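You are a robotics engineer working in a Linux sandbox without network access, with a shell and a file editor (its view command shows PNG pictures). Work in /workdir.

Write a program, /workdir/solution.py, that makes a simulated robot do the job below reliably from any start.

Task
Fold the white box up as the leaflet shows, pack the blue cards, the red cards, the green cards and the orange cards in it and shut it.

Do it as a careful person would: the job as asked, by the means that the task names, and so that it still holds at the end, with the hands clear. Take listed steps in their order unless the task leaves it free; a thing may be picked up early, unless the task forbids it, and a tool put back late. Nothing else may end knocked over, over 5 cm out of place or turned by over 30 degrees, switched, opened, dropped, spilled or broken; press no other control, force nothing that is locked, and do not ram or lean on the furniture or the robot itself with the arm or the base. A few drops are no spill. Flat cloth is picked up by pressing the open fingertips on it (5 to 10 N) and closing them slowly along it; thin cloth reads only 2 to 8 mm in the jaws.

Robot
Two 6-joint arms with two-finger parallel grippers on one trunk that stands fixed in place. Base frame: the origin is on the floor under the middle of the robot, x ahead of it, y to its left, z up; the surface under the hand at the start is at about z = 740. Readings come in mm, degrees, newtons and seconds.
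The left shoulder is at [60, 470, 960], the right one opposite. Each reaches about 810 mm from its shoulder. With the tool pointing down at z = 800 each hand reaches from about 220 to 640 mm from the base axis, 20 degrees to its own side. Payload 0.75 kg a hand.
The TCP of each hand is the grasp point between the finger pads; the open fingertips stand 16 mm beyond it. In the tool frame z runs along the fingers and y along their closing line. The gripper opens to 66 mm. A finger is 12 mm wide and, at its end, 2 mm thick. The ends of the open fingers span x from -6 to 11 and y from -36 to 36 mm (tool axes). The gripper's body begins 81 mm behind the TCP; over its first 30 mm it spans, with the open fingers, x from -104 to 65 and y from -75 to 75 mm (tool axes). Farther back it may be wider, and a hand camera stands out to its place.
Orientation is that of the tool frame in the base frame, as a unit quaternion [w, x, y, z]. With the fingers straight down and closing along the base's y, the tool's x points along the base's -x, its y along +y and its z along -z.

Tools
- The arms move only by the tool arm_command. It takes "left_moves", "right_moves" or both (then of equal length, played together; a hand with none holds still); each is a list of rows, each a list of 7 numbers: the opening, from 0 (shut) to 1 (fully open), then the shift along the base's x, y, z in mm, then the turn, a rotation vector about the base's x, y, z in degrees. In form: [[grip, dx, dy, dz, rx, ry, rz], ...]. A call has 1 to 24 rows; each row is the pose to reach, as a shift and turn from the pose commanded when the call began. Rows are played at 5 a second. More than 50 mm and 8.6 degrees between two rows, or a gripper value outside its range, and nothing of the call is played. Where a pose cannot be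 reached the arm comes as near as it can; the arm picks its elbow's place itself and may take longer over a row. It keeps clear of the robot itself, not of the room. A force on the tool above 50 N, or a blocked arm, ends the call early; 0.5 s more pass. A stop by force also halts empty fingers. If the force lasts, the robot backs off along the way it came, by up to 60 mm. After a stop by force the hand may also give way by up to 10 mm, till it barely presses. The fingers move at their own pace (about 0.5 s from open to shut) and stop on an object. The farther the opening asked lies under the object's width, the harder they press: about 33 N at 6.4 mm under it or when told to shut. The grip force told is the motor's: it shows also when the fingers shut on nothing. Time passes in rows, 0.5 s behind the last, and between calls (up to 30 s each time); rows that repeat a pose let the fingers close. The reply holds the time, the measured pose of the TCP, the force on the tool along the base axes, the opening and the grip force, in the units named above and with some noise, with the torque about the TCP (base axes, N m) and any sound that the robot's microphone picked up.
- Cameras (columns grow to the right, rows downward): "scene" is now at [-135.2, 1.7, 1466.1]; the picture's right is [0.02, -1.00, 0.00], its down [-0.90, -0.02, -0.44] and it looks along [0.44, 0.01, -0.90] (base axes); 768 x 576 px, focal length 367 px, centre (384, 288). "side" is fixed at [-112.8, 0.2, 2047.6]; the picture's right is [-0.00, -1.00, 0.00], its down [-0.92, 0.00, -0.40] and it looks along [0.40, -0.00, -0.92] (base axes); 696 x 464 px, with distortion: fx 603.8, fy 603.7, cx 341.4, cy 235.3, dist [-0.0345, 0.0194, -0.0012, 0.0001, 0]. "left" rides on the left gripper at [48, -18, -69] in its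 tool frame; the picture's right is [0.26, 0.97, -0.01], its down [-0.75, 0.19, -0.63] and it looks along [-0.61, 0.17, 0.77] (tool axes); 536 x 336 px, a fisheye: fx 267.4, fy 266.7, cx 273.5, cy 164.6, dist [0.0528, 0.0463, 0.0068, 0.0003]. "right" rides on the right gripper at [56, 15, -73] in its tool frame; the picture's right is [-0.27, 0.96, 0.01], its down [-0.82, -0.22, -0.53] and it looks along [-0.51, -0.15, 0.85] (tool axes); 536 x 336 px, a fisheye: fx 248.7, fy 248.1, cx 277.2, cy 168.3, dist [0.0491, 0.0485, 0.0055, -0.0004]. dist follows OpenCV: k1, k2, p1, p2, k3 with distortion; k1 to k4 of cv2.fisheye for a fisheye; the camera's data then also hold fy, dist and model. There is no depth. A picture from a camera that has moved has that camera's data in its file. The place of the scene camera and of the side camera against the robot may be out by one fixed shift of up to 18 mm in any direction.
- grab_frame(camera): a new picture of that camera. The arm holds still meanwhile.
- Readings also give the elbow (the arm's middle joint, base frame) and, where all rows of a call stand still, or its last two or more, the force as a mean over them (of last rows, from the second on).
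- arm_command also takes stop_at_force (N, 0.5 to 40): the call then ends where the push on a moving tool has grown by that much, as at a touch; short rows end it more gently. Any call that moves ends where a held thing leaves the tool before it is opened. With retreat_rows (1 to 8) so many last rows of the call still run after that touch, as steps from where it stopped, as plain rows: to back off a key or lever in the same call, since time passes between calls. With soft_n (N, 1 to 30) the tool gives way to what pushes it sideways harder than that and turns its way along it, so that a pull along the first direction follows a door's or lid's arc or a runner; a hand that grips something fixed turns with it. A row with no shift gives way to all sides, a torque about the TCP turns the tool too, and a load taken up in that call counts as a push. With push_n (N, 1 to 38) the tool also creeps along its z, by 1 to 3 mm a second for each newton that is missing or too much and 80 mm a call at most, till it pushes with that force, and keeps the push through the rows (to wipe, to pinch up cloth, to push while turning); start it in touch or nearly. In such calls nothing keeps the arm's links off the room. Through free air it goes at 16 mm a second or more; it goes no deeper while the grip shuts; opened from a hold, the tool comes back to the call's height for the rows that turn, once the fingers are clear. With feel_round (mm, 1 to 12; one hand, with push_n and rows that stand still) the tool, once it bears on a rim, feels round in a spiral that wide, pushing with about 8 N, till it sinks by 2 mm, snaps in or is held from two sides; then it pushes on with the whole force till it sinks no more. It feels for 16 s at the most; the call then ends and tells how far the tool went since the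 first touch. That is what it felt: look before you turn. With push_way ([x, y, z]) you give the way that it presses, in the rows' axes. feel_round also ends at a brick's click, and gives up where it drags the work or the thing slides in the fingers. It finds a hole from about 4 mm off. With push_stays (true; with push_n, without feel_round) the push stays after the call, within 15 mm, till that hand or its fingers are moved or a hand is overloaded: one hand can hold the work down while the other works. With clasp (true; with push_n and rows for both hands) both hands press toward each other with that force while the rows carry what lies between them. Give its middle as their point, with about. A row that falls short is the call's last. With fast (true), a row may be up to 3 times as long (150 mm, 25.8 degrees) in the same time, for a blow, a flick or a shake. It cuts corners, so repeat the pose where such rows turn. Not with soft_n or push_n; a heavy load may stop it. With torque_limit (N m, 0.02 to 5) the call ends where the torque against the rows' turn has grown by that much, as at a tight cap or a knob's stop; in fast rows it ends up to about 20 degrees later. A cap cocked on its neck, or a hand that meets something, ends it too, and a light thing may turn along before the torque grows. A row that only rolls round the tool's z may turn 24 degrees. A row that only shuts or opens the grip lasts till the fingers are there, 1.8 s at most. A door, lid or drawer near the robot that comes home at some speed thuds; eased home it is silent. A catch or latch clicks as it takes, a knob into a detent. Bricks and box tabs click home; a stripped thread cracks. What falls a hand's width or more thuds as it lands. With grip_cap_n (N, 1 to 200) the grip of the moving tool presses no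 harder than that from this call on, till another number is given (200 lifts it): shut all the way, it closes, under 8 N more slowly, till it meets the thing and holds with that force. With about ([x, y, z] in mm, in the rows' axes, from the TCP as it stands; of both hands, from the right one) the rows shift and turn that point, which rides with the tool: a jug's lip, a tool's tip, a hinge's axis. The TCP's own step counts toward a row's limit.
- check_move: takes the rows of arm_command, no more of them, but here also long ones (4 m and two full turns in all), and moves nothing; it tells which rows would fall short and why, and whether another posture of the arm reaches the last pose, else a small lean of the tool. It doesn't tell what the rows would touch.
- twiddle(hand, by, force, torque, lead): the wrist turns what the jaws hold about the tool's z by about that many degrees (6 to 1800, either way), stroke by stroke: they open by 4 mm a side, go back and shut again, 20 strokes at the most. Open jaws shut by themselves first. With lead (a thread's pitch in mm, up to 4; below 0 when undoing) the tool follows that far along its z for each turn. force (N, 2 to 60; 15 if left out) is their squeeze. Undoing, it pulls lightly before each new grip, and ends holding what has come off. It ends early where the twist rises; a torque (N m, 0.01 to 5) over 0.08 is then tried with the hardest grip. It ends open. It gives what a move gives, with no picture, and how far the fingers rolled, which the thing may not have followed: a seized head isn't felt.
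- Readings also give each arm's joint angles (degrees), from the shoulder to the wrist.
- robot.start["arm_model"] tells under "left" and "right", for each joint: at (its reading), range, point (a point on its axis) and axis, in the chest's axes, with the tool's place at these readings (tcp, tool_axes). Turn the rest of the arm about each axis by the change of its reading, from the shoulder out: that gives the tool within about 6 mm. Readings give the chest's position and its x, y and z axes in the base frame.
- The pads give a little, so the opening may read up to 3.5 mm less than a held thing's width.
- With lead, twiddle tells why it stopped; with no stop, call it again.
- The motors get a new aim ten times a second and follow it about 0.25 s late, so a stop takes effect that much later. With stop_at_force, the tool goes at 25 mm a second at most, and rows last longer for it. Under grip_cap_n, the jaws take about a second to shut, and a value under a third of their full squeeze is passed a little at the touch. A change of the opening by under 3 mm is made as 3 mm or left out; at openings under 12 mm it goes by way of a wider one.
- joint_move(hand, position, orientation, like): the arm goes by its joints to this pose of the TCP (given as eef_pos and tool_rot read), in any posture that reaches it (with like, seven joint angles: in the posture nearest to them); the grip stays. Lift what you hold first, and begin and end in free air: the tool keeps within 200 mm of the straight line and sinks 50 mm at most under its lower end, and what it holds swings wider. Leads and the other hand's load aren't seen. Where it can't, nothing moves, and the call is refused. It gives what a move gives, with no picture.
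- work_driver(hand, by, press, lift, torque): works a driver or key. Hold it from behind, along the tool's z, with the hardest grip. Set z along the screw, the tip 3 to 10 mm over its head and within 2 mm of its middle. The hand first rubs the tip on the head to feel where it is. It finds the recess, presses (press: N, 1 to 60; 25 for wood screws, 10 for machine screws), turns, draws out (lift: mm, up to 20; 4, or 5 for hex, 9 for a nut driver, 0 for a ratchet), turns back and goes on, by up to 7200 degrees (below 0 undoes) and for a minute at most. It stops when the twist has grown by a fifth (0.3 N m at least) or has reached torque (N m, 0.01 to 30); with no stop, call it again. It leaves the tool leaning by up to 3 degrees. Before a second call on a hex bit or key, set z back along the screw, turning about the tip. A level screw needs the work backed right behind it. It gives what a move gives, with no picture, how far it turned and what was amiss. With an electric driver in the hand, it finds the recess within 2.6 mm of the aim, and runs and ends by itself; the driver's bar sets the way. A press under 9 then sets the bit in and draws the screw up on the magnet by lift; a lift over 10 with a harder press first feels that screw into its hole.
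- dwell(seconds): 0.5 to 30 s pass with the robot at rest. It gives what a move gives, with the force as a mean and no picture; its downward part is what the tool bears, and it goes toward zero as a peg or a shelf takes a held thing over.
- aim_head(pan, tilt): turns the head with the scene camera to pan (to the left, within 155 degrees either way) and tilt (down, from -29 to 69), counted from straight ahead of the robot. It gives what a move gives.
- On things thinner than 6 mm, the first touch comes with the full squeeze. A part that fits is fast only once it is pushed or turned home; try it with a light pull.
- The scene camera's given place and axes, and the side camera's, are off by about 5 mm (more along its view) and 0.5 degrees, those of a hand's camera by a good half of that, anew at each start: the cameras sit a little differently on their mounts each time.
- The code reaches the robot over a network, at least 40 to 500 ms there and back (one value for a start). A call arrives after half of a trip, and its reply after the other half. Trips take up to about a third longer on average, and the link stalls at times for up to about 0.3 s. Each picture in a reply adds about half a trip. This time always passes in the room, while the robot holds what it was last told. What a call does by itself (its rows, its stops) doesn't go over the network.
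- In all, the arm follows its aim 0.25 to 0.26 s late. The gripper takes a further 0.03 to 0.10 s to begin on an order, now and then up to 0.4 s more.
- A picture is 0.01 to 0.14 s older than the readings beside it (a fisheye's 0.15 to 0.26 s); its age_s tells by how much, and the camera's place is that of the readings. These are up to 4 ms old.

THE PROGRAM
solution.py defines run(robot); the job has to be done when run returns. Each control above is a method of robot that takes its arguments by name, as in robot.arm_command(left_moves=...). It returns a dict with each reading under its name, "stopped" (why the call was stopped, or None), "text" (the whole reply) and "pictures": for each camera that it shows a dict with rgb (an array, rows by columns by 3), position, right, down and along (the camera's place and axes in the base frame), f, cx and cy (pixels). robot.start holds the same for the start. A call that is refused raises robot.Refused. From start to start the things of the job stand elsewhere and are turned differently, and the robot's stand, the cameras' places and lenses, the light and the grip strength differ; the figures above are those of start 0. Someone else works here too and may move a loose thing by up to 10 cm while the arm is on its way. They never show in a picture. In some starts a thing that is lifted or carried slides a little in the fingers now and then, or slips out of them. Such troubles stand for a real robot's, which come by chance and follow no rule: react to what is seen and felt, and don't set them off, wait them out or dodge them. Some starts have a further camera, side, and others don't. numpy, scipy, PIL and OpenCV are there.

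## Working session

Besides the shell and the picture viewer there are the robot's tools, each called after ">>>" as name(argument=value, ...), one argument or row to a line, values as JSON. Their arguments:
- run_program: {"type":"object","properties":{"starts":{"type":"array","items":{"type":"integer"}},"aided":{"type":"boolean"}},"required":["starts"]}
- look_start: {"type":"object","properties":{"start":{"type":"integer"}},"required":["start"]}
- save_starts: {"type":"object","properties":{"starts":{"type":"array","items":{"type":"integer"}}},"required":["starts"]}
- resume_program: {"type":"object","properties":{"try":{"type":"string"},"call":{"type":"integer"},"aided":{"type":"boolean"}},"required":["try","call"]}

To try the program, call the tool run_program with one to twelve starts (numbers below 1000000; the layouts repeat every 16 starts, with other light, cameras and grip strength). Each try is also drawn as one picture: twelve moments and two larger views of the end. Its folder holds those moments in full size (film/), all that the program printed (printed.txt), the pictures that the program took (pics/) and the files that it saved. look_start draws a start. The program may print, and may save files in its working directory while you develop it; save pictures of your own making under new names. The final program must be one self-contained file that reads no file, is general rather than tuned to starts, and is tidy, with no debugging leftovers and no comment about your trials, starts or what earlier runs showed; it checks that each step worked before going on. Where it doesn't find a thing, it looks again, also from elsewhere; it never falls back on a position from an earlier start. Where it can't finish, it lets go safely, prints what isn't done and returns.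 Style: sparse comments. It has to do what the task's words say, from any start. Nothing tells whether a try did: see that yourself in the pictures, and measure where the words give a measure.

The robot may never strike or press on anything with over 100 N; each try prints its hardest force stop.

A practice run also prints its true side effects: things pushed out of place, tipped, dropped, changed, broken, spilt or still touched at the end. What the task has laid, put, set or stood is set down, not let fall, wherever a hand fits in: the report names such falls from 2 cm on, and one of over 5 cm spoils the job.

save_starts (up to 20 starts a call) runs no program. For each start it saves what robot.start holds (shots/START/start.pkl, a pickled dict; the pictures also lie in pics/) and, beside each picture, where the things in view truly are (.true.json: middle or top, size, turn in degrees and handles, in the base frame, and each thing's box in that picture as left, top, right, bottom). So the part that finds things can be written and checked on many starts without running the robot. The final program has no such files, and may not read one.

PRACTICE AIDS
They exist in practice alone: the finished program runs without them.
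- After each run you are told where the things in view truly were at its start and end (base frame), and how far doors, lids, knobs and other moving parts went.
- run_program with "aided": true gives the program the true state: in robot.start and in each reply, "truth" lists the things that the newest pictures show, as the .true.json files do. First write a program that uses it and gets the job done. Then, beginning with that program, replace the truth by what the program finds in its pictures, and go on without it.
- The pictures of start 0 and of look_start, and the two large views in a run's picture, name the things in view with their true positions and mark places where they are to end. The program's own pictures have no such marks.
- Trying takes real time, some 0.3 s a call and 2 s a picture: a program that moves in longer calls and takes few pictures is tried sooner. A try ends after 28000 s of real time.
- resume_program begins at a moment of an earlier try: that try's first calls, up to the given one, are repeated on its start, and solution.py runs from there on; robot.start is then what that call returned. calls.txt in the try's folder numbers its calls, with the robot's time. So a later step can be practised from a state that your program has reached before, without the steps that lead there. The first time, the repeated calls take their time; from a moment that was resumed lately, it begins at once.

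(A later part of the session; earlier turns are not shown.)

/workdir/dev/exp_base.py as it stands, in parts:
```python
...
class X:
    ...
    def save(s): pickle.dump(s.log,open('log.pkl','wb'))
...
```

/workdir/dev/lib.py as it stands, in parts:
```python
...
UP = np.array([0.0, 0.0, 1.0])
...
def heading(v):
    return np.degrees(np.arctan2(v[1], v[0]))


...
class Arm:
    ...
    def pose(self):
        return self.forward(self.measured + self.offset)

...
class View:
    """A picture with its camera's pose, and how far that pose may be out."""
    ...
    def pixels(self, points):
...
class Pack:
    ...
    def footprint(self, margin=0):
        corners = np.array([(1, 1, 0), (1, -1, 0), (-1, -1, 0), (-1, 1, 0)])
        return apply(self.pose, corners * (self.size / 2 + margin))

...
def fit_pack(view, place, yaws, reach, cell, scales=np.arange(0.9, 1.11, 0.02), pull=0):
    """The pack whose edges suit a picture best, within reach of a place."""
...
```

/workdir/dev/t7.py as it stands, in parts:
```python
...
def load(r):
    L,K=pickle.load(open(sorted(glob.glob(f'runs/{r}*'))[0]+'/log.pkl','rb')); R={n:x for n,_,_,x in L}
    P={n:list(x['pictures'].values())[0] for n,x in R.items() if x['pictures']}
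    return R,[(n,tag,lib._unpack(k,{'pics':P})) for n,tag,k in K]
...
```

```bash
cd /workdir; ls runs/085_start208; ls runs/085_start208/pics | tail -90 | tr '\n' ' '; tail -150 runs/085_start208/calls.txt | head -30 | cut -c1-200
```

```text
calls.txt
film
film.png
pics
printed.txt
solution.py
438_right.json 438_right.png 441_scene.json 441_scene.png 443_right.json 443_right.png 459_scene.json 459_scene.png 461_scene.json 461_scene.png 463_left.json 463_left.png 479_scene.json 479_scene.png 481_scene.json 481_scene.png 483_right.json 483_right.png 496_scene.json 496_scene.png 498_scene.json 498_scene.png 500_left.json 500_left.png 518_scene.json 518_scene.png 520_scene.json 520_scene.png 522_left.json 522_left.png 534_scene.json 534_scene.png 536_scene.json 536_scene.png 538_left.json 538_left.png 557_scene.json 557_scene.png 559_scene.json 559_scene.png 561_left.json 561_left.png 579_scene.json 579_scene.png 581_scene.json 581_scene.png 583_left.json 583_left.png 586_scene.json 586_scene.png 588_left.json 588_left.png 603_scene.json 603_scene.png 606_scene.json 606_scene.png 608_left.json 608_left.png 609_right.json 609_right.png 611_scene.json 611_scene.png 613_left.json 613_left.png 614_right.json 614_right.png 617_scene.json 617_scene.png 626_scene.json 626_scene.png 628_left.json 628_left.png 629_right.json 629_right.png 632_scene.json 632_scene.png 640_scene.json 640_scene.png 641_right.json 641_right.png 647_scene.json 647_scene.png 648_right.json 648_right.png 656_scene.json 656_scene.png 658_left.json 658_left.png 659_right.json 659_right.png 478 1077.1 s arm_command
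479 1078.1 s arm_command
480 1079.8 s arm_command
481 1081.4 s arm_command
482 1084.2 s arm_command
483 1086.6 s arm_command
484 1086.9 s grab_frame
485 1088.2 s arm_command
486 1088.5 s grab_frame
487 1093.4 s arm_command
488 1093.8 s grab_frame
489 1095.9 s arm_command
490 1097.1 s arm_command
491 1098.8 s arm_command
492 1100.7 s arm_command
493 1103.5 s arm_command
494 1104.5 s joint_move
495 1105.5 s joint_move
496 1106.6 s arm_command
497 1108.2 s arm_command
498 1110.3 s arm_command
499 1112.7 s arm_command
500 1113.0 s grab_frame
501 1114.2 s arm_command
502 1114.5 s grab_frame
503 1119.3 s arm_command
504 1119.7 s grab_frame
505 1121.9 s arm_command
506 1123.1 s arm_command
507 1124.3 s arm_command
```

View /workdir/runs/085_start219/film.png

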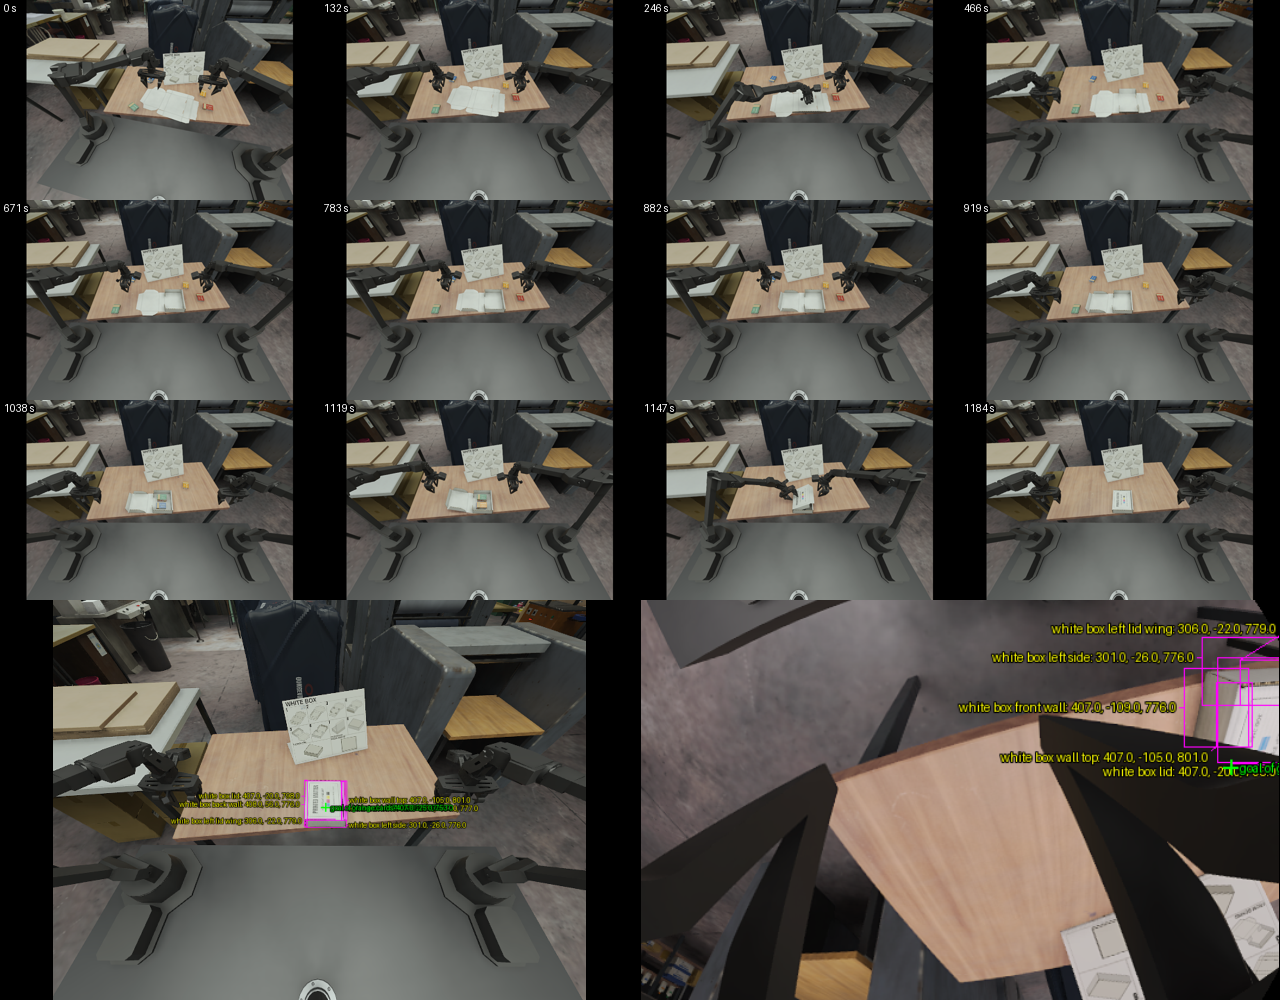

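```bash
cd /workdir && python3 - <<'EOF'
from PIL import Image
ims=[Image.open(f'runs/085_start208/pics/{n}_left.png') for n in (500,522,538,561,583,588)]
W,H=ims[0].size
o=Image.new('RGB',(W*3,H*2))
for i,m in enumerate(ims): o.paste(m,(i%3*W,i//3*H))
o.save('/tmp/v.png')
EOF
grep -n "def PERR" -A10 dev/hook.py; for s in 64 54 70 67; do echo $s; grep -E "inspect|down|grasp" runs/084_start$s/log.txt | cut -c1-90 | tail -14; done
```

```text
103:def PERR(job, c, p):
104-    t = _S['truth'].get(c + ' cards')
105-    if not t: return '%s%s s%.1f' % (c[0], _I([*p.place[:2], heading(p.pose[:, 0])]), p.score)
106-    size = sorted(t['size']); yaw = t['yaw'] + 90 * (t['size'][1] > t['size'][0])
107-    return '%s%s s%.1f' % (c[0], _I([*(p.place - job._d0 - t['centre'])[:2], wrap(heading(p.pose[:, 0]) - yaw, 180), p.size[1] - size[1]]), p.score)
64
414 grasp blue 0.0 -90.5 10
416 inspect 284 b(6 -1 0 0) s1.8
422 down (-108 -348 2) d(-4 -1 -2) F(0 0 3) g64.4 | 
435 grasp red 0.0 89.6 25
437 inspect 230 r(-3 -2 0 0) s1.4
441 down (-88 375 9) d(-2 0 0) F(-2 0 3) g64.0 | 
451 grasp green 20.0 89.5 -15
453 inspect 219 g(5 2 1 -1) s1.5
457 down (127 -356 7) d(4 2 2) F(0 0 2) g63.7 | 
470 grasp orange -10.0 89.6 20
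472 inspect 189 o(-6 -1 0 -1) s1.6
475 grasp orange -10.0 89.6 20
477 inspect 210 o(-3 -1 0 -1) s1.6
483 down (59 379 9) d(0 3 0) F(-1 0 2) g63.7 | 
54
59 inspect 260 o(-7 -3 2 1) s1.8
64 down (-51 414 9) d(1 0 2) F(0 0 2) g66.0 | 
396 grasp blue 0.0 89.8 -15
398 inspect 303 b(4 1 1 0) s2.0
404 down (178 -342 6) d(1 0 2) F(-3 -2 3) g66.0 | 
418 grasp red -115.0 -90.2 20
420 inspect 248 r(4 -2 1 -1) s1.6
423 down (24 -436 3) d(-4 1 -3) F(-2 1 3) g65.1 | 
437 grasp green 120.0 89.9 30
440 inspect 232 g(-9 -3 2 1) s1.6
444 down (3 444 8) d(-4 0 -1) F(-3 0 3) g64.0 | 
458 grasp orange 0.0 -90.2 -15
460 inspect 212 o(-3 -4 1 2) s1.6
466 down (130 377 9) d(2 0 2) F(2 0 2) g65.3 | 
70
59 inspect 285 o(-6 -2 1 1) s2.0
62 down (-51 415 7) d(0 0 0) F(1 -2 2) g65.9 | 
413 grasp blue 0.0 89.7 -10
415 inspect 286 b(5 0 1 1) s1.9
419 down (183 -342 5) d(0 0 0) F(0 0 2) g65.6 | 
432 grasp red -115.0 -90.1 20
434 inspect 226 r(4 -1 1 0) s1.5
440 down (29 -435 4) d(-1 1 -1) F(1 -1 2) g65.3 | 
452 grasp green -60.0 89.8 25
454 inspect 254 g(-5 -5 1 1) s1.7
458 down (8 449 8) d(-2 1 0) F(0 0 2) g65.9 | 
472 grasp orange 0.0 -90.1 -15
474 inspect 220 o(-2 -2 1 2) s1.7
477 down (128 381 6) d(-2 1 -1) F(-3 0 2) g65.3 | 
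67
229 inspect 272 b(4 0 0 -1) s1.9
232 down (-74 -276 4) d(-1 -1 0) F(1 1 2) g64.3 | 
443 grasp blue 0.0 -90.6 15
445 inspect 274 b(4 -1 0 -1) s1.9
449 down (-59 -344 6) d(0 -1 0) F(0 0 1) g64.5 | 
461 grasp red -40.0 89.5 -20
463 inspect 237 r(3 0 1 -2) s1.6
468 down (146 -350 7) d(0 0 0) F(-5 -3 2) g64.9 | 
482 grasp green 10.0 89.4 25
484 inspect 241 g(-2 -2 0 0) s1.7
487 down (-68 402 6) d(0 0 -1) F(-4 0 2) g63.6 | 
501 grasp orange 0.0 -90.6 -15
503 inspect 225 o(-1 -1 0 0) s1.7
508 down (175 359 4) d(-3 1 -3) F(-5 2 2) g64.9 | 
```

View /tmp/v.png

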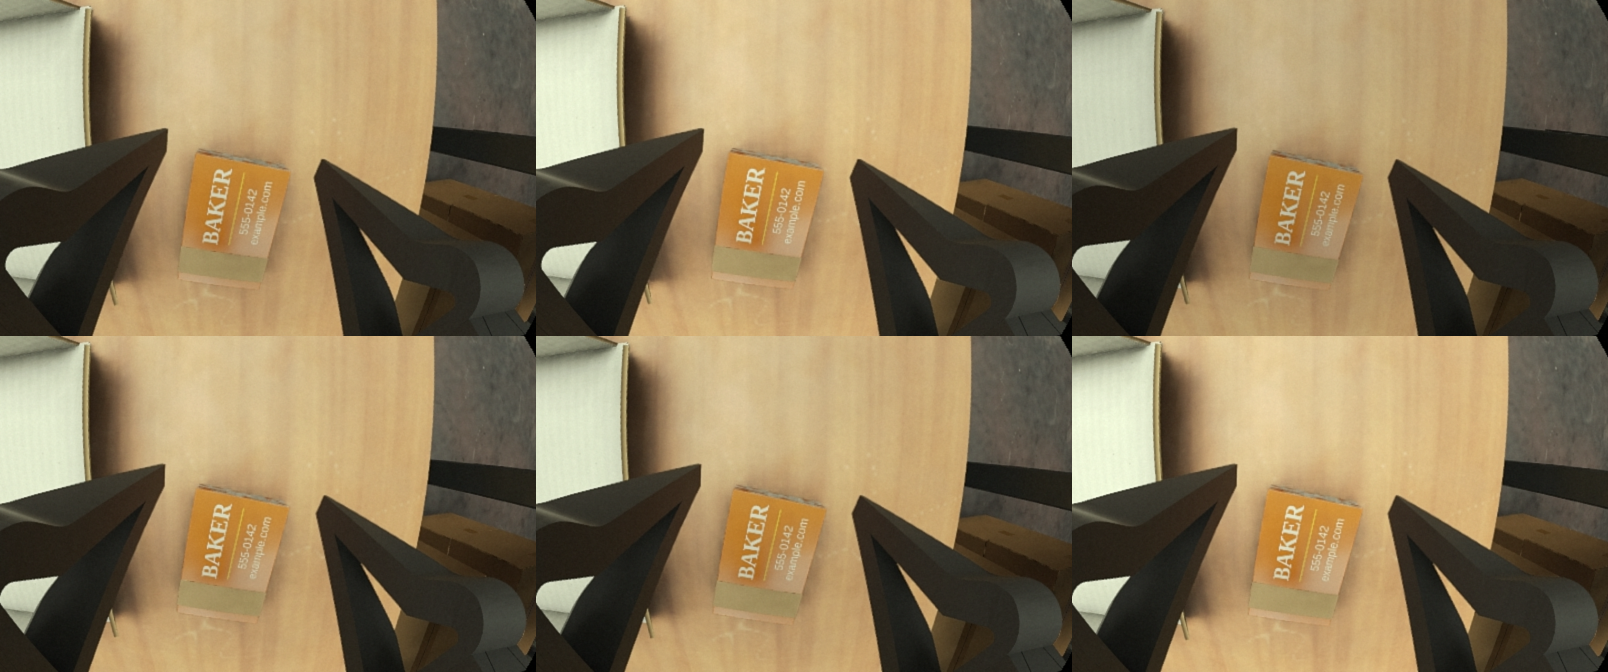

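```bash
cd /workdir && sed -n '/^PACK/,/^def spot_packs/p' src/b_y_packs.py | head -120; cat dev/t7.py | head -30; cat runs/085_start208/pics/500_left.json; sed -n '/^class View/,/def project/p' src/b_vision.py
```

```text
PACK = np.array([85.0, 55.0, 18.0])
BAND = (0.39, 0.85)
ALL_OVER = np.linspace(-0.85, 0.85, 19)


class Pack:
    """A pack on a level top: its frame has x along the pack and its origin under the middle."""

    def __init__(self, pose, scale, score=0.0):
        self.pose, self.scale, self.score = pose, scale, score
        self.place, self.size = pose[:3, 3], PACK * scale

    def footprint(self, margin=0):
        corners = np.array([(1, 1, 0), (1, -1, 0), (-1, -1, 0), (-1, 1, 0)])
        return apply(self.pose, corners * (self.size / 2 + margin))

    def face(self, along=ALL_OVER, across=ALL_OVER):
        """A grid of points level with the top, which reaches from -1 to 1 both ways."""
        x, y = np.meshgrid(along, across)
        return apply(self.pose, np.dstack([x / 2, y / 2, np.ones_like(x)]) * self.size)


def overlap(a, b):
    """The area that two sets of points both cover, seen from above."""
    a, b = (cv2.convexHull(np.float32(points[:, :2])) for points in (a, b))
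    return cv2.intersectConvexConvex(a, b)[0]


def fit_pack(view, place, yaws, reach, cell, scales=np.arange(0.9, 1.11, 0.02), pull=0):
    """The pack whose edges suit a picture best, within reach of a place."""
    half = int((reach + 70) / cell)
    flat = np.dstack([*np.mgrid[-half:half + 1, -half:half + 1] * cell,
                      np.full((2 * half + 1,) * 2, PACK[2])])
    inner = int(reach / cell)
    stray = pull * cell * np.hypot(*np.mgrid[-inner:inner + 1, -inner:inner + 1])
    sight = view.pose[:3, 3] - place
    best = Pack(frame(place), 1.0)

    def shifted(image, along, across):
        return cv2.getRectSubPix(image, (2 * inner + 1,) * 2,
                                 (half + across / cell, half + along / cell))

    for yaw in yaws:
        pose = frame(place, rot(UP * yaw))
        pixels = view.pixels(apply(pose, flat))
        top = cv2.GaussianBlur(sample(view.rgb, pixels), (0, 0), 0.8)
        clear = np.float32(view.shows(pixels) & (top.max(2) > 0.45 * np.percentile(top, 90)))
        clear = cv2.erode(clear, np.ones((5, 5)))[..., None]
        top = np.log(top + 25)
        top -= 0.4 * top.mean(2, keepdims=True)
        ends, flanks = (
            np.sqrt(norm(cv2.blur(np.gradient(top, axis=k) * clear, size), axis=2))
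            for k, size in enumerate([(int(24 / cell) * 2 + 1, 1), (1, int(39 / cell) * 2 + 1)]))
        foot = sight @ pose[:3, :2] * PACK[2] / sight[2]
        for scale in scales:
            a, b = PACK[:2] * scale / 2
            score = (shifted(ends, a, 0) + shifted(ends, -a, 0)
                     + 1.5 * (shifted(flanks, 0, b) + shifted(flanks, 0, -b)) - stray)
            if cell > 1:
                score += 0.7 * np.maximum(*(sum(shifted(ends, s * a * edge, 0) for edge in BAND)
                                            for s in (1, -1)))
                score += 0.4 * shifted(ends, *(foot + [np.copysign(a, foot[0]), 0]))
                score += 0.4 * shifted(flanks, *(foot + [0, np.copysign(b, foot[1])]))
            at = np.unravel_index(score.argmax(), score.shape)
            if score[at] > best.score:
                best = Pack(pose @ frame([*(np.array(at) - inner) * cell, 0]), scale, score[at])
    return best


def tints(view, box, points):
    """Colours as complex numbers whose angle is the hue; the white board has none."""
    board = apply(box.pose, np.mgrid[-60:61:10, 90:231:10, 3:4].reshape(3, -1).T)
    white = np.percentile(sample(view.rgb, view.pixels(board)[None])[0], 75, axis=0)
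    return sample(view.rgb, view.pixels(points)) / white @ np.exp(2j * np.pi * np.arange(3) / 3)


def middle_tint(tint):
    return np.median(tint.real) + 1j * np.median(tint.imag)


def hue_error(tint, colour):
    return abs(wrap(np.angle(tint, deg=True) - HUES[colour]))


def shows_colour(view, box, pack, colour):
    """Whether the picture has that colour on top of a pack that is given in the box frame."""
    tint = middle_tint(tints(view, box, apply(box.pose, pack.face())))
    DBG('colour', int(np.angle(tint, deg=True)), int(100 * abs(tint)))
    return abs(tint) > 0.035 and hue_error(tint, colour) < 55


def surroundings(pack, near, far):
    """A strip beside each side of a pack."""
    return [pack.face(**{way: s * (1 + 2 * np.linspace(near, far, 3) / size)})
            for way, size in zip(('along', 'across'), pack.size) for s in (1, -1)]


def stands_out(view, box, pack):
    """A pack's tint, and how much more vivid it is than the table on three sides or more."""
    face = tints(view, box, pack.face())
    around = np.array([middle_tint(tints(view, box, strip)) for strip in surroundings(pack, 8, 16)])
    unlike = abs(face - middle_tint(around))
    tint = middle_tint(face[unlike >= np.median(unlike)])
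    return tint, np.sort(((tint - around) * np.exp(-1j * np.angle(tint))).real)[1]


def likely_packs(view, box, table_edge, taken):
    """Coloured patches with print on them, each with its shares of print and of table around."""
    def share(image, points):
        return sample(np.float32(image), (points - grid[0, 0])[..., 1::-1] / 4).mean()

    grid = table_grid(box.pose[2, 3] + PACK[2] / 2, 4)
    x, y, top = grid[..., 0], grid[..., 1], np.log(sample(view.rgb, view.pixels(grid)) + 25)
    walls = first_hit(box.frames().values(), view.pose[:3, 3], grid.reshape(-1, 3), -1) < 1.005
    free = cv2.medianBlur(np.uint8(abs(tints(view, box, grid)) > 0.04), 5) > walls.reshape(x.shape)
    free &= (np.polyval(table_edge, y) + 10 < x) & (x < 830) & (abs(y) < 580)
    free = cv2.erode(np.uint8(free), np.ones((3, 3))) > 0
    steps = norm(cv2.morphologyEx(top, cv2.MORPH_GRADIENT, np.ones((3, 3))), axis=2)
    busy = free * np.clip(steps / np.median(steps[free]) - 1.5, 0, 1)
    bare = free & (norm(top - np.median(top[free], axis=0), axis=2) < 0.3)
import sys,glob; sys.path.insert(0,'dev')
import lib
from lib import *
from PIL import Image
def load(r):
    L,K=pickle.load(open(sorted(glob.glob(f'runs/{r}*'))[0]+'/log.pkl','rb')); R={n:x for n,_,_,x in L}
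    P={n:list(x['pictures'].values())[0] for n,x in R.items() if x['pictures']}
    return R,[(n,tag,lib._unpack(k,{'pics':P})) for n,tag,k in K]
def draw(v,box,z,crop=None):
    panel,_,px,nr=outline_in(v,box); o=np.zeros(2,int); im=np.uint8(v.rgb)
    if crop: o=np.int32(v.pixels(apply(box.pose,[0,90,20])))-np.array(crop)//2; im=im[o[1]:o[1]+crop[1],o[0]:o[0]+crop[0]]
    im=cv2.resize(im,None,fx=z,fy=z,interpolation=cv2.INTER_CUBIC); f,sh=find_edges(v,px,nr,3)
    for p,ok,q in zip(px,f,px+nr*sh[:,None]):
        cv2.circle(im,tuple(np.int32((p-o+.5)*z).tolist()),1,(0,0,255),-1)
        if ok: cv2.circle(im,tuple(np.int32((q-o+.5)*z).tolist()),1,(255,0,0),-1)
    return im
if __name__=='__main__':
    R,K=load('032'); K={n:k for n,_,k in K}
    Image.fromarray(draw(K[303]['view'],K[305]['box'],7,(200,130))).save('pics/a.png')
{"position": [370.6, 344.7, 897.8], "right": [-0.0656, 0.9941, 0.0872], "down": [0.9699, 0.043, 0.2398], "along": [0.2347, 0.1003, -0.9669], "f": 245.5, "cx": 255.6, "cy": 167.9, "fy": 244.9, "dist": [0.0583, 0.0362, 0.0101, 0.0001], "model": "fisheye", "age_s": 0.253}class View:
    """A picture with its camera's pose, and how far that pose may be out."""

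    def __init__(self, picture):
        self.data = picture
        self.pose = frame(picture['position'],
                          squared_up([picture[k] for k in ('right', 'down', 'along')]))
        self.pivot = self.pose[:3, 3]
        self.doubt = (0.3, 0.02)
        self.rgb = rgb = np.asarray(picture['rgb'], np.float32)
        paleness = np.log((2 * rgb[..., 2] + 10) / (rgb[..., 0] + rgb[..., 1] + 10))
        self.white = np.percentile(rgb[..., 2], 97)
        dark = np.float32(rgb.max(2) < 0.38 * np.percentile(rgb.max(2), 97))
        hands = cv2.morphologyEx(dark, cv2.MORPH_OPEN, np.ones((5, 5)))
        self.layers = np.dstack([rgb[..., 2], paleness, hands])

    def pixels(self, points):
        d = self.data
        x, y, z = np.moveaxis((points - self.pose[:3, 3]) @ self.pose[:3, :3], -1, 0)
        k = d.get('dist')
        if d.get('model') == 'fisheye':
            r = np.hypot(x, y) + 1e-9
            t = np.arctan2(r, z)
            scale = t * np.polyval([*k[::-1], 1], t * t) / r
            a, b = x * scale, y * scale
        else:
            a, b = x / np.maximum(z, 1), y / np.maximum(z, 1)
            if k is not None:
                r = a * a + b * b
                scale = np.polyval([k[4], k[1], k[0], 1], r)
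                a, b = (a * scale + 2 * k[2] * a * b + k[3] * (r + 2 * a * a),
                        b * scale + 2 * k[3] * a * b + k[2] * (r + 2 * b * b))
        return np.stack([d['cx'] + d['f'] * a, d['cy'] + (d.get('fy') or d['f']) * b], -1)

    def shows(self, pixels, margin=5):
        size = np.array(self.rgb.shape[1::-1])
        return ((pixels > margin) & (pixels < size - 1 - margin)).all(-1)

    def across(self, points, along, outward):
        """Pixels of points on edges, and the edges' outward normals in the picture."""
        p = self.pixels(points)
        n = unit((self.pixels(points + along) - p)[:, ::-1] * [1, -1])
        return p, n * np.sign((n * (self.pixels(points + outward) - p)).sum(1))[:, None]


def sample(image, pixels):
    pixels = np.float32(pixels)
    return cv2.remap(image, pixels[..., 0], pixels[..., 1], cv2.INTER_LINEAR)


def first_hit(frames, eye, points, skip):
    """How far along the rays from the eye to the points (1 there) a panel is met."""
    nearest = np.full(len(points), np.inf)
    for k, pose in enumerate(frames):
        back = inv(pose)
        a = apply(back, eye)
        ray = apply(back, points) - a
        for level in (0, BOARD):
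            t = (level - a[2]) / (ray[:, 2] + 1e-9)
            cell = np.clip((a[:2] + t[:, None] * ray[:, :2] - MAP_ORIGIN) * 2 + 0.5,
                           0, [679, 1079]).astype(int)
            hit = (PANEL_MAPS[k, cell[:, 1], cell[:, 0]] > 0) & (t > 0) & (skip != k)
            nearest[hit] = np.minimum(nearest[hit], t[hit])
    return nearest


def outline_in(view, box):
    """Edge points of the box that stand against the table or show the board's brown core."""
    frames = np.array([*box.frames().values()])
    eye = view.pose[:3, 3]
    height = np.array([apply(inv(pose), eye)[2] for pose in frames])[EDGE_PANEL]
    axes, origin = frames[EDGE_PANEL, :3, :3], frames[EDGE_PANEL, :3, 3]
    flat = EDGE_POINT + np.outer(height > BOARD / 2, UP * BOARD)
    points = np.einsum('nij,nj->ni', axes, flat) + origin
    outward = np.einsum('nij,nj->ni', axes, EDGE_NORMAL)
    along = np.cross(outward, axes[:, :, 2])
    distance = norm(points - eye, axis=1)
    beside = unit(np.cross(along, points - eye))
    facing = (beside * outward).sum(1)
    beside *= (np.sign(facing) * distance * 3.5 / view.data['f'])[:, None]
    keep = np.isinf(first_hit(frames, eye, points + beside, EDGE_PANEL)) & (abs(facing) > 0.12)
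    keep |= EDGE_OF_SLOT | EDGE_IS_CUT & ((outward * (eye - points)).sum(1) > 0.5 * distance)
    keep &= EDGE_IS_CUT | EDGE_OF_SLOT | (
        (points[:, 2] > box.pose[2, 3] + 12) & (EDGE_PANEL != NAMES.index('inner')))
    keep &= first_hit(frames, eye, points, EDGE_PANEL) > 1 - 1 / distance
    keep &= np.isfinite(first_hit(frames, eye, points - beside, -1))
    keep &= view.shows(view.pixels(points))
    return (EDGE_PANEL[keep], points[keep],
            *view.across(points[keep], along[keep], outward[keep]))


def edge_strength(view, pixels, normals, reach):
    """Along each normal: how strongly white board gives way to something else."""
    steps = np.arange(-reach - 3, reach + 3.1, 0.5)
    profile = sample(view.layers, pixels[:, None] + normals[:, None] * steps[:, None])
    blue, pale, hands = np.moveaxis(profile, -1, 0)
    slope = (blue[:, 4:-8] - blue[:, 8:-4]) / view.white
    browner = pale[:, :-12] - np.minimum(pale[:, 8:-4], pale[:, 12:]) > 0.05
    board = (blue[:, :-12] > 0.4 * view.white) & (browner | (slope > 0.2))
    clear = hands[:, :-12] + hands[:, 12:] < 0.1
    return steps[6:-6], slope, slope * (board & clear), clear.all(1)


def find_edges(view, pixels, normals, reach):
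    steps, slope, strength, _ = edge_strength(view, pixels, normals, reach)
    rows = np.arange(len(pixels))
    best = np.clip((strength * (1 - 0.3 * abs(steps) / reach)).argmax(1), 1, len(steps) - 2)
    a, b, c = (slope[rows, best + k] for k in (-1, 0, 1))
    found = (strength[rows, best] > 0.04) & (b >= a) & (b >= c)
    return found, steps[best] + 0.25 * (a - c) / (a - 2 * b + c - 1e-9)


def agreement(view, box):
    """From -1 to 1 for each edge point that no hand hides: does the picture show it?"""
    panel, _, pixels, normals = outline_in(view, box)
    if len(panel) == 0:
        return np.zeros(1)
    _, slope, strength, clear = edge_strength(view, pixels, normals, 1)
    shaded = np.array([pose[2, 2] * np.sign(apply(inv(pose), view.pose[:3, 3])[2]) < 0.2
                       for pose in box.frames().values()])
    strength = np.maximum(strength, 0.7 * abs(slope) * shaded[panel, None])
    marks = 2 * np.tanh((strength * [0.5, 0.85, 1, 0.85, 0.5]).max(1).clip(0) / 0.12) - 1
    return np.r_[0, marks[clear]]


def support(views, box):
    return sum((agreement(view, box) + 0.4).sum() for view in views)


class Fit:
    """Moves a box, some of its creases and the cameras till its outline lies on the edges seen."""

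    def __init__(self, views, box, doubt, hinges=None, reaches=(8, 5, 3, 3)):
        self.views, self.box, self.hinges = views, box, list(hinges or {})
        doubts = [*doubt, *(hinges or {}).values()]
        self.size = len(doubts)
        for view in views:
            doubts += list(np.repeat(view.doubt, 3))
        self.prior = np.array(doubts, float) ** -2
        self.total = np.zeros(len(doubts))
        for reach in reaches:
            matches = [self.match(view, reach) for view in views]
            for k in range(6):
                self.improve(matches, max(0.6, reach / 3 * 0.65 ** k))
        self.counts = [(abs(self.misfit(v, m)) < 1.2).sum() for v, m in zip(views, matches)]
        self.spread = np.sqrt(np.diag(inv(self.information)))

    def match(self, view, reach):
        panel, points, pixels, normals = outline_in(view, self.box)
        if len(panel) == 0:
            return panel, points, pixels, normals
        found, shift = find_edges(view, pixels, normals, reach)
        back = inv(np.array([*self.box.frames().values()]))[panel]
        flat = np.einsum('nij,nj->ni', back[:, :3, :3], points) + back[:, :3, 3]
        return panel[found], flat[found], (pixels + normals * shift[:, None])[found], normals[found]

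    def placed(self, panel, flat):
        poses = np.array([*self.box.frames().values()])[panel]
        return np.einsum('nij,nj->ni', poses[:, :3, :3], flat) + poses[:, :3, 3]

    def misfit(self, view, match):
        panel, flat, seen, normals = match
        return ((seen - view.pixels(self.placed(panel, flat))) * normals).sum(1)

    def improve(self, matches, scale):
        frames = self.box.frames()
        centre = self.box.pose[:3, 3]
        mirror = np.sign(np.linalg.det(self.box.pose))
        self.information, pull = np.diag(self.prior), -self.prior * self.total
        for k, (view, (panel, flat, seen, normals)) in enumerate(zip(self.views, matches)):
            points = self.placed(panel, flat)
            pixels = view.pixels(points)
            error = ((seen - pixels) * normals).sum(1)
            slope = np.stack([((view.pixels(points + d * 0.01) - pixels) * normals).sum(1) * 100
                              for d in np.eye(3)], 1)
            rows = np.zeros((len(points), len(self.total)))
            rows[:, :6] = np.c_[slope, np.radians(np.cross(points - centre, slope))]
            for j, name in enumerate(self.hinges):
                point, _, axis = crease(name)
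                moment = np.cross(points - apply(frames[name], point), slope)
                rows[:, 6 + j] = (np.radians(moment @ (frames[name][:3, :3] @ axis))
                                  * mirror * CARRIED[name][panel])
            own = self.size + 6 * k
            rows[:, own:own + 6] = -np.c_[slope, np.radians(np.cross(points - view.pivot, slope))]
            weight = scale ** 2 / (scale ** 2 + error ** 2 / 2) ** 2
            self.information += (rows.T * weight) @ rows
            pull += (rows.T * weight) @ error
        step = np.linalg.solve(self.information, pull)
        self.total += step
        self.box = Box(nudge(step[:6], centre) @ self.box.pose, self.box.angles).bent(
            {name: self.box.angles[name] + step[6 + j] for j, name in enumerate(self.hinges)})
        for view, twist in zip(self.views, step[self.size:].reshape(-1, 6)):
            view.pose = nudge(twist, view.pivot) @ view.pose


def table_grid(height, cell):
    x, y = np.mgrid[120:920:cell, -680:680:cell]
    return np.dstack([x, y, np.full(x.shape, height)])


def search(view, box, yaws):
    """The box moved to where on the table its white shape suits the picture best."""
    cell, half = 4, 100
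    centre, eye = box.pose[:3, 3], view.pose[:3, 3]
    grid = table_grid(centre[2], cell)
    top = sample(view.layers[..., 0], view.pixels(grid))
    top = cv2.copyMakeBorder(top, half, half, half, half, cv2.BORDER_REPLICATE)
    scores = []
    for yaw in yaws:
        turned = Box(nudge(np.r_[np.zeros(5), yaw], centre) @ box.pose, box.angles)
        shape = np.zeros((2 * half + 1,) * 2, np.float32)
        for corners in turned.corners():
            ray = corners - eye
            cast = eye + ray * (centre[2] - eye[2]) / ray[:, 2:] - centre
            cv2.fillPoly(shape, [np.int32(np.round(cast[:, 1::-1] / cell + half))], 1)
        score = cv2.matchTemplate(top, shape - cv2.blur(shape, (9, 9)), cv2.TM_CCORR)
        at = np.unravel_index(score.argmax(), score.shape)
        scores.append((score[at], frame(grid[at], turned.pose[:3, :3])))
    return Box(max(scores, key=lambda s: s[0])[1], box.angles)


def find_blank(view):
    """The flat blank anywhere on the table, or None."""
    fits = []
    for mirror in (1, -1):
        box = Box(frame((420, 0, TABLE_Z), np.diag([1, mirror, 1])))
        fits.append(Fit([view], search(view, box, range(-90, 90, 3)), (20, 20, 15, 0.5, 0.5, 5)))
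    best = max(fits, key=lambda fit: fit.counts[0])
    return best.box if best.counts[0] > 170 else None


def table_front(view, height):
    """The table's near edge, as the coefficients of x in y."""
    def colours(x, y):
        points = np.stack(np.broadcast_arrays(x, y, height), -1)
        logs = np.log(sample(view.rgb, view.pixels(points)) + 15)
        return logs - 0.6 * logs.mean(-1, keepdims=True)

    x, y = np.mgrid[180:380:4, -400:401:10]
    wood = np.median(colours(x + 180, np.copysign(300, y) + y / 3), axis=(0, 1))
    lines = []
    for slope in np.arange(-0.2, 0.21, 0.01):
        unlike = norm(colours(x + slope * y, y) - wood, axis=2).clip(0, 0.35).mean(1)
        step = unlike[:-4] - unlike[4:]
        lines.append((step.max(), slope, x[step.argmax() + 2, 0]))
    return max(lines)[1:]


def finger_shift(view, tool):
    """The shift of a hand camera that lays the open fingers on their picture."""
    depth, width = np.linspace(2, 50, 13), np.linspace(-0.3, 6.7, 6)
    edge = np.c_[-1.8 - 0.21 * depth, 0 * depth, TIP[2] - depth]
    end = np.c_[width, 0 * width, 0 * width + TIP[2]]
    points = np.vstack([np.vstack([edge, end]) + [0, s * OPEN / 2, 0] for s in (1, -1)])
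    along = np.array(([(0.21, 0, 1)] * len(edge) + [(1, 0, 0)] * len(end)) * 2)
    outward = np.array(([(-1, 0, 0)] * len(edge) + [(0, 0, 1)] * len(end)) * 2)
    _, normals = view.across(apply(tool, points), along @ tool[:3, :3].T, outward @ tool[:3, :3].T)
    bright = view.rgb.max(2)
    bright = np.minimum(bright, np.float32(np.percentile(bright, 70)))
    shift = np.zeros(3)
    for step, count, reach in ((1, 10, 2), (0.4, 4, 1.2), (0.12, 4, 1)):
        span = slice(-count, count + 1)
        shifts = shift + np.mgrid[span, span, span].reshape(3, -1).T * step
        pixels = view.pixels(apply(tool, points - shifts[:, None]))
        image = cv2.GaussianBlur(bright, (0, 0), 0.6 * reach)
        outer, inner = (sample(image, pixels + s * reach * normals) for s in (1, -1))
        shift = shifts[((outer - inner) / np.sqrt(outer + inner + 20)).mean(1).argmax()]
    return shift
```

```bash
cd /workdir && cat > dev/t62.py <<'EOF'
import sys,json; sys.path.insert(0,'/workdir/dev')
from t7 import *
ims=[]
for n in (500,522,538,561,583,588):
    p=json.load(open(f'runs/085_start208/pics/{n}_left.json')); p['rgb']=np.array(Image.open(f'runs/085_start208/pics/{n}_left.png').convert('RGB'))
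    v=View(p)
    for z in (742,748):
        a=fit_pack(v,np.array([445,350,z]),-10+np.arange(-90,90,5),40,2,(0.93,1,1.07),0.005)
        b=fit_pack(v,a.place,heading(a.pose[:,0])+np.arange(-4,5),5,1)
        print(n,z,a.place.round(),round(heading(a.pose[:,0])),a.scale,round(a.score,2),b.place.round(),round(heading(b.pose[:,0])),round(b.scale,2),round(b.score,2))
    im=cv2.resize(p['rgb'][120:320,140:350],None,fx=2.4,fy=2.4,interpolation=cv2.INTER_CUBIC)
    for q,c in ((a,(0,0,255)),(b,(255,0,0))):
        cv2.polylines(im,[np.int32((v.pixels(q.footprint()+UP*18)-[140,120])*2.4)],True,c,1)
    ims.append(im)
Image.fromarray(np.vstack([np.hstack(ims[:3]),np.hstack(ims[3:])])).save('/tmp/v.png')
EOF
python3 dev/t62.py
```

```text
500 742 [443. 346. 742.] -5 1 1.67 [445. 345. 742.] -9 1.04 1.19
500 748 [442. 344. 748.] -10 1 1.65 [442. 345. 748.] -8 1.0 1.18
522 742 [443. 346. 742.] -5 1 1.67 [445. 345. 742.] -8 1.04 1.19
522 748 [442. 344. 748.] -10 1 1.66 [442. 344. 748.] -9 1.0 1.19
538 742 [444. 346. 742.] -10 1 1.67 [446. 347. 742.] -9 1.04 1.15
538 748 [440. 347. 748.] -10 0.93 1.64 [442. 346. 748.] -10 1.0 1.16
561 742 [444. 346. 742.] -10 1 1.7 [446. 346. 742.] -10 1.04 1.17
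561 748 [440. 347. 748.] -10 0.93 1.65 [443. 345. 748.] -10 1.0 1.18
583 742 [444. 346. 742.] -10 1 1.69 [446. 345. 742.] -11 1.04 1.16
583 748 [440. 345. 748.] -10 0.93 1.64 [443. 345. 748.] -10 1.0 1.17
588 742 [444. 346. 742.] -10 1 1.7 [446. 345. 742.] -11 1.04 1.18
588 748 [440. 345. 748.] -10 0.93 1.64 [443. 345. 748.] -10 1.0 1.19
```

View /tmp/v.png

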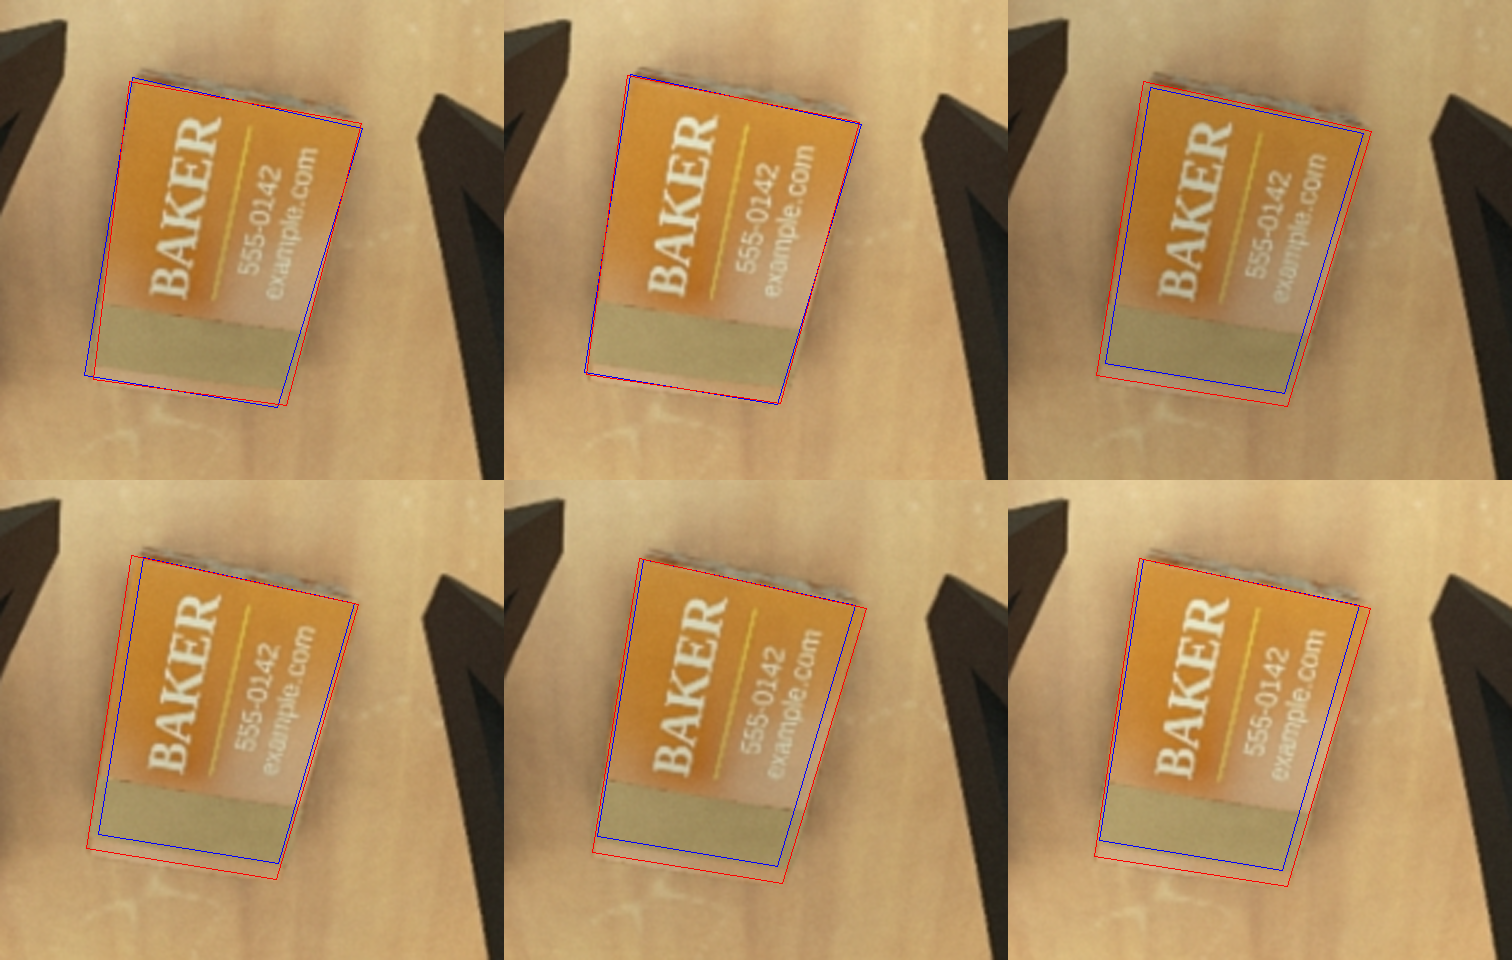

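```bash
cd /workdir; TRIES=5 ./build all
```

```text
(no output)
```

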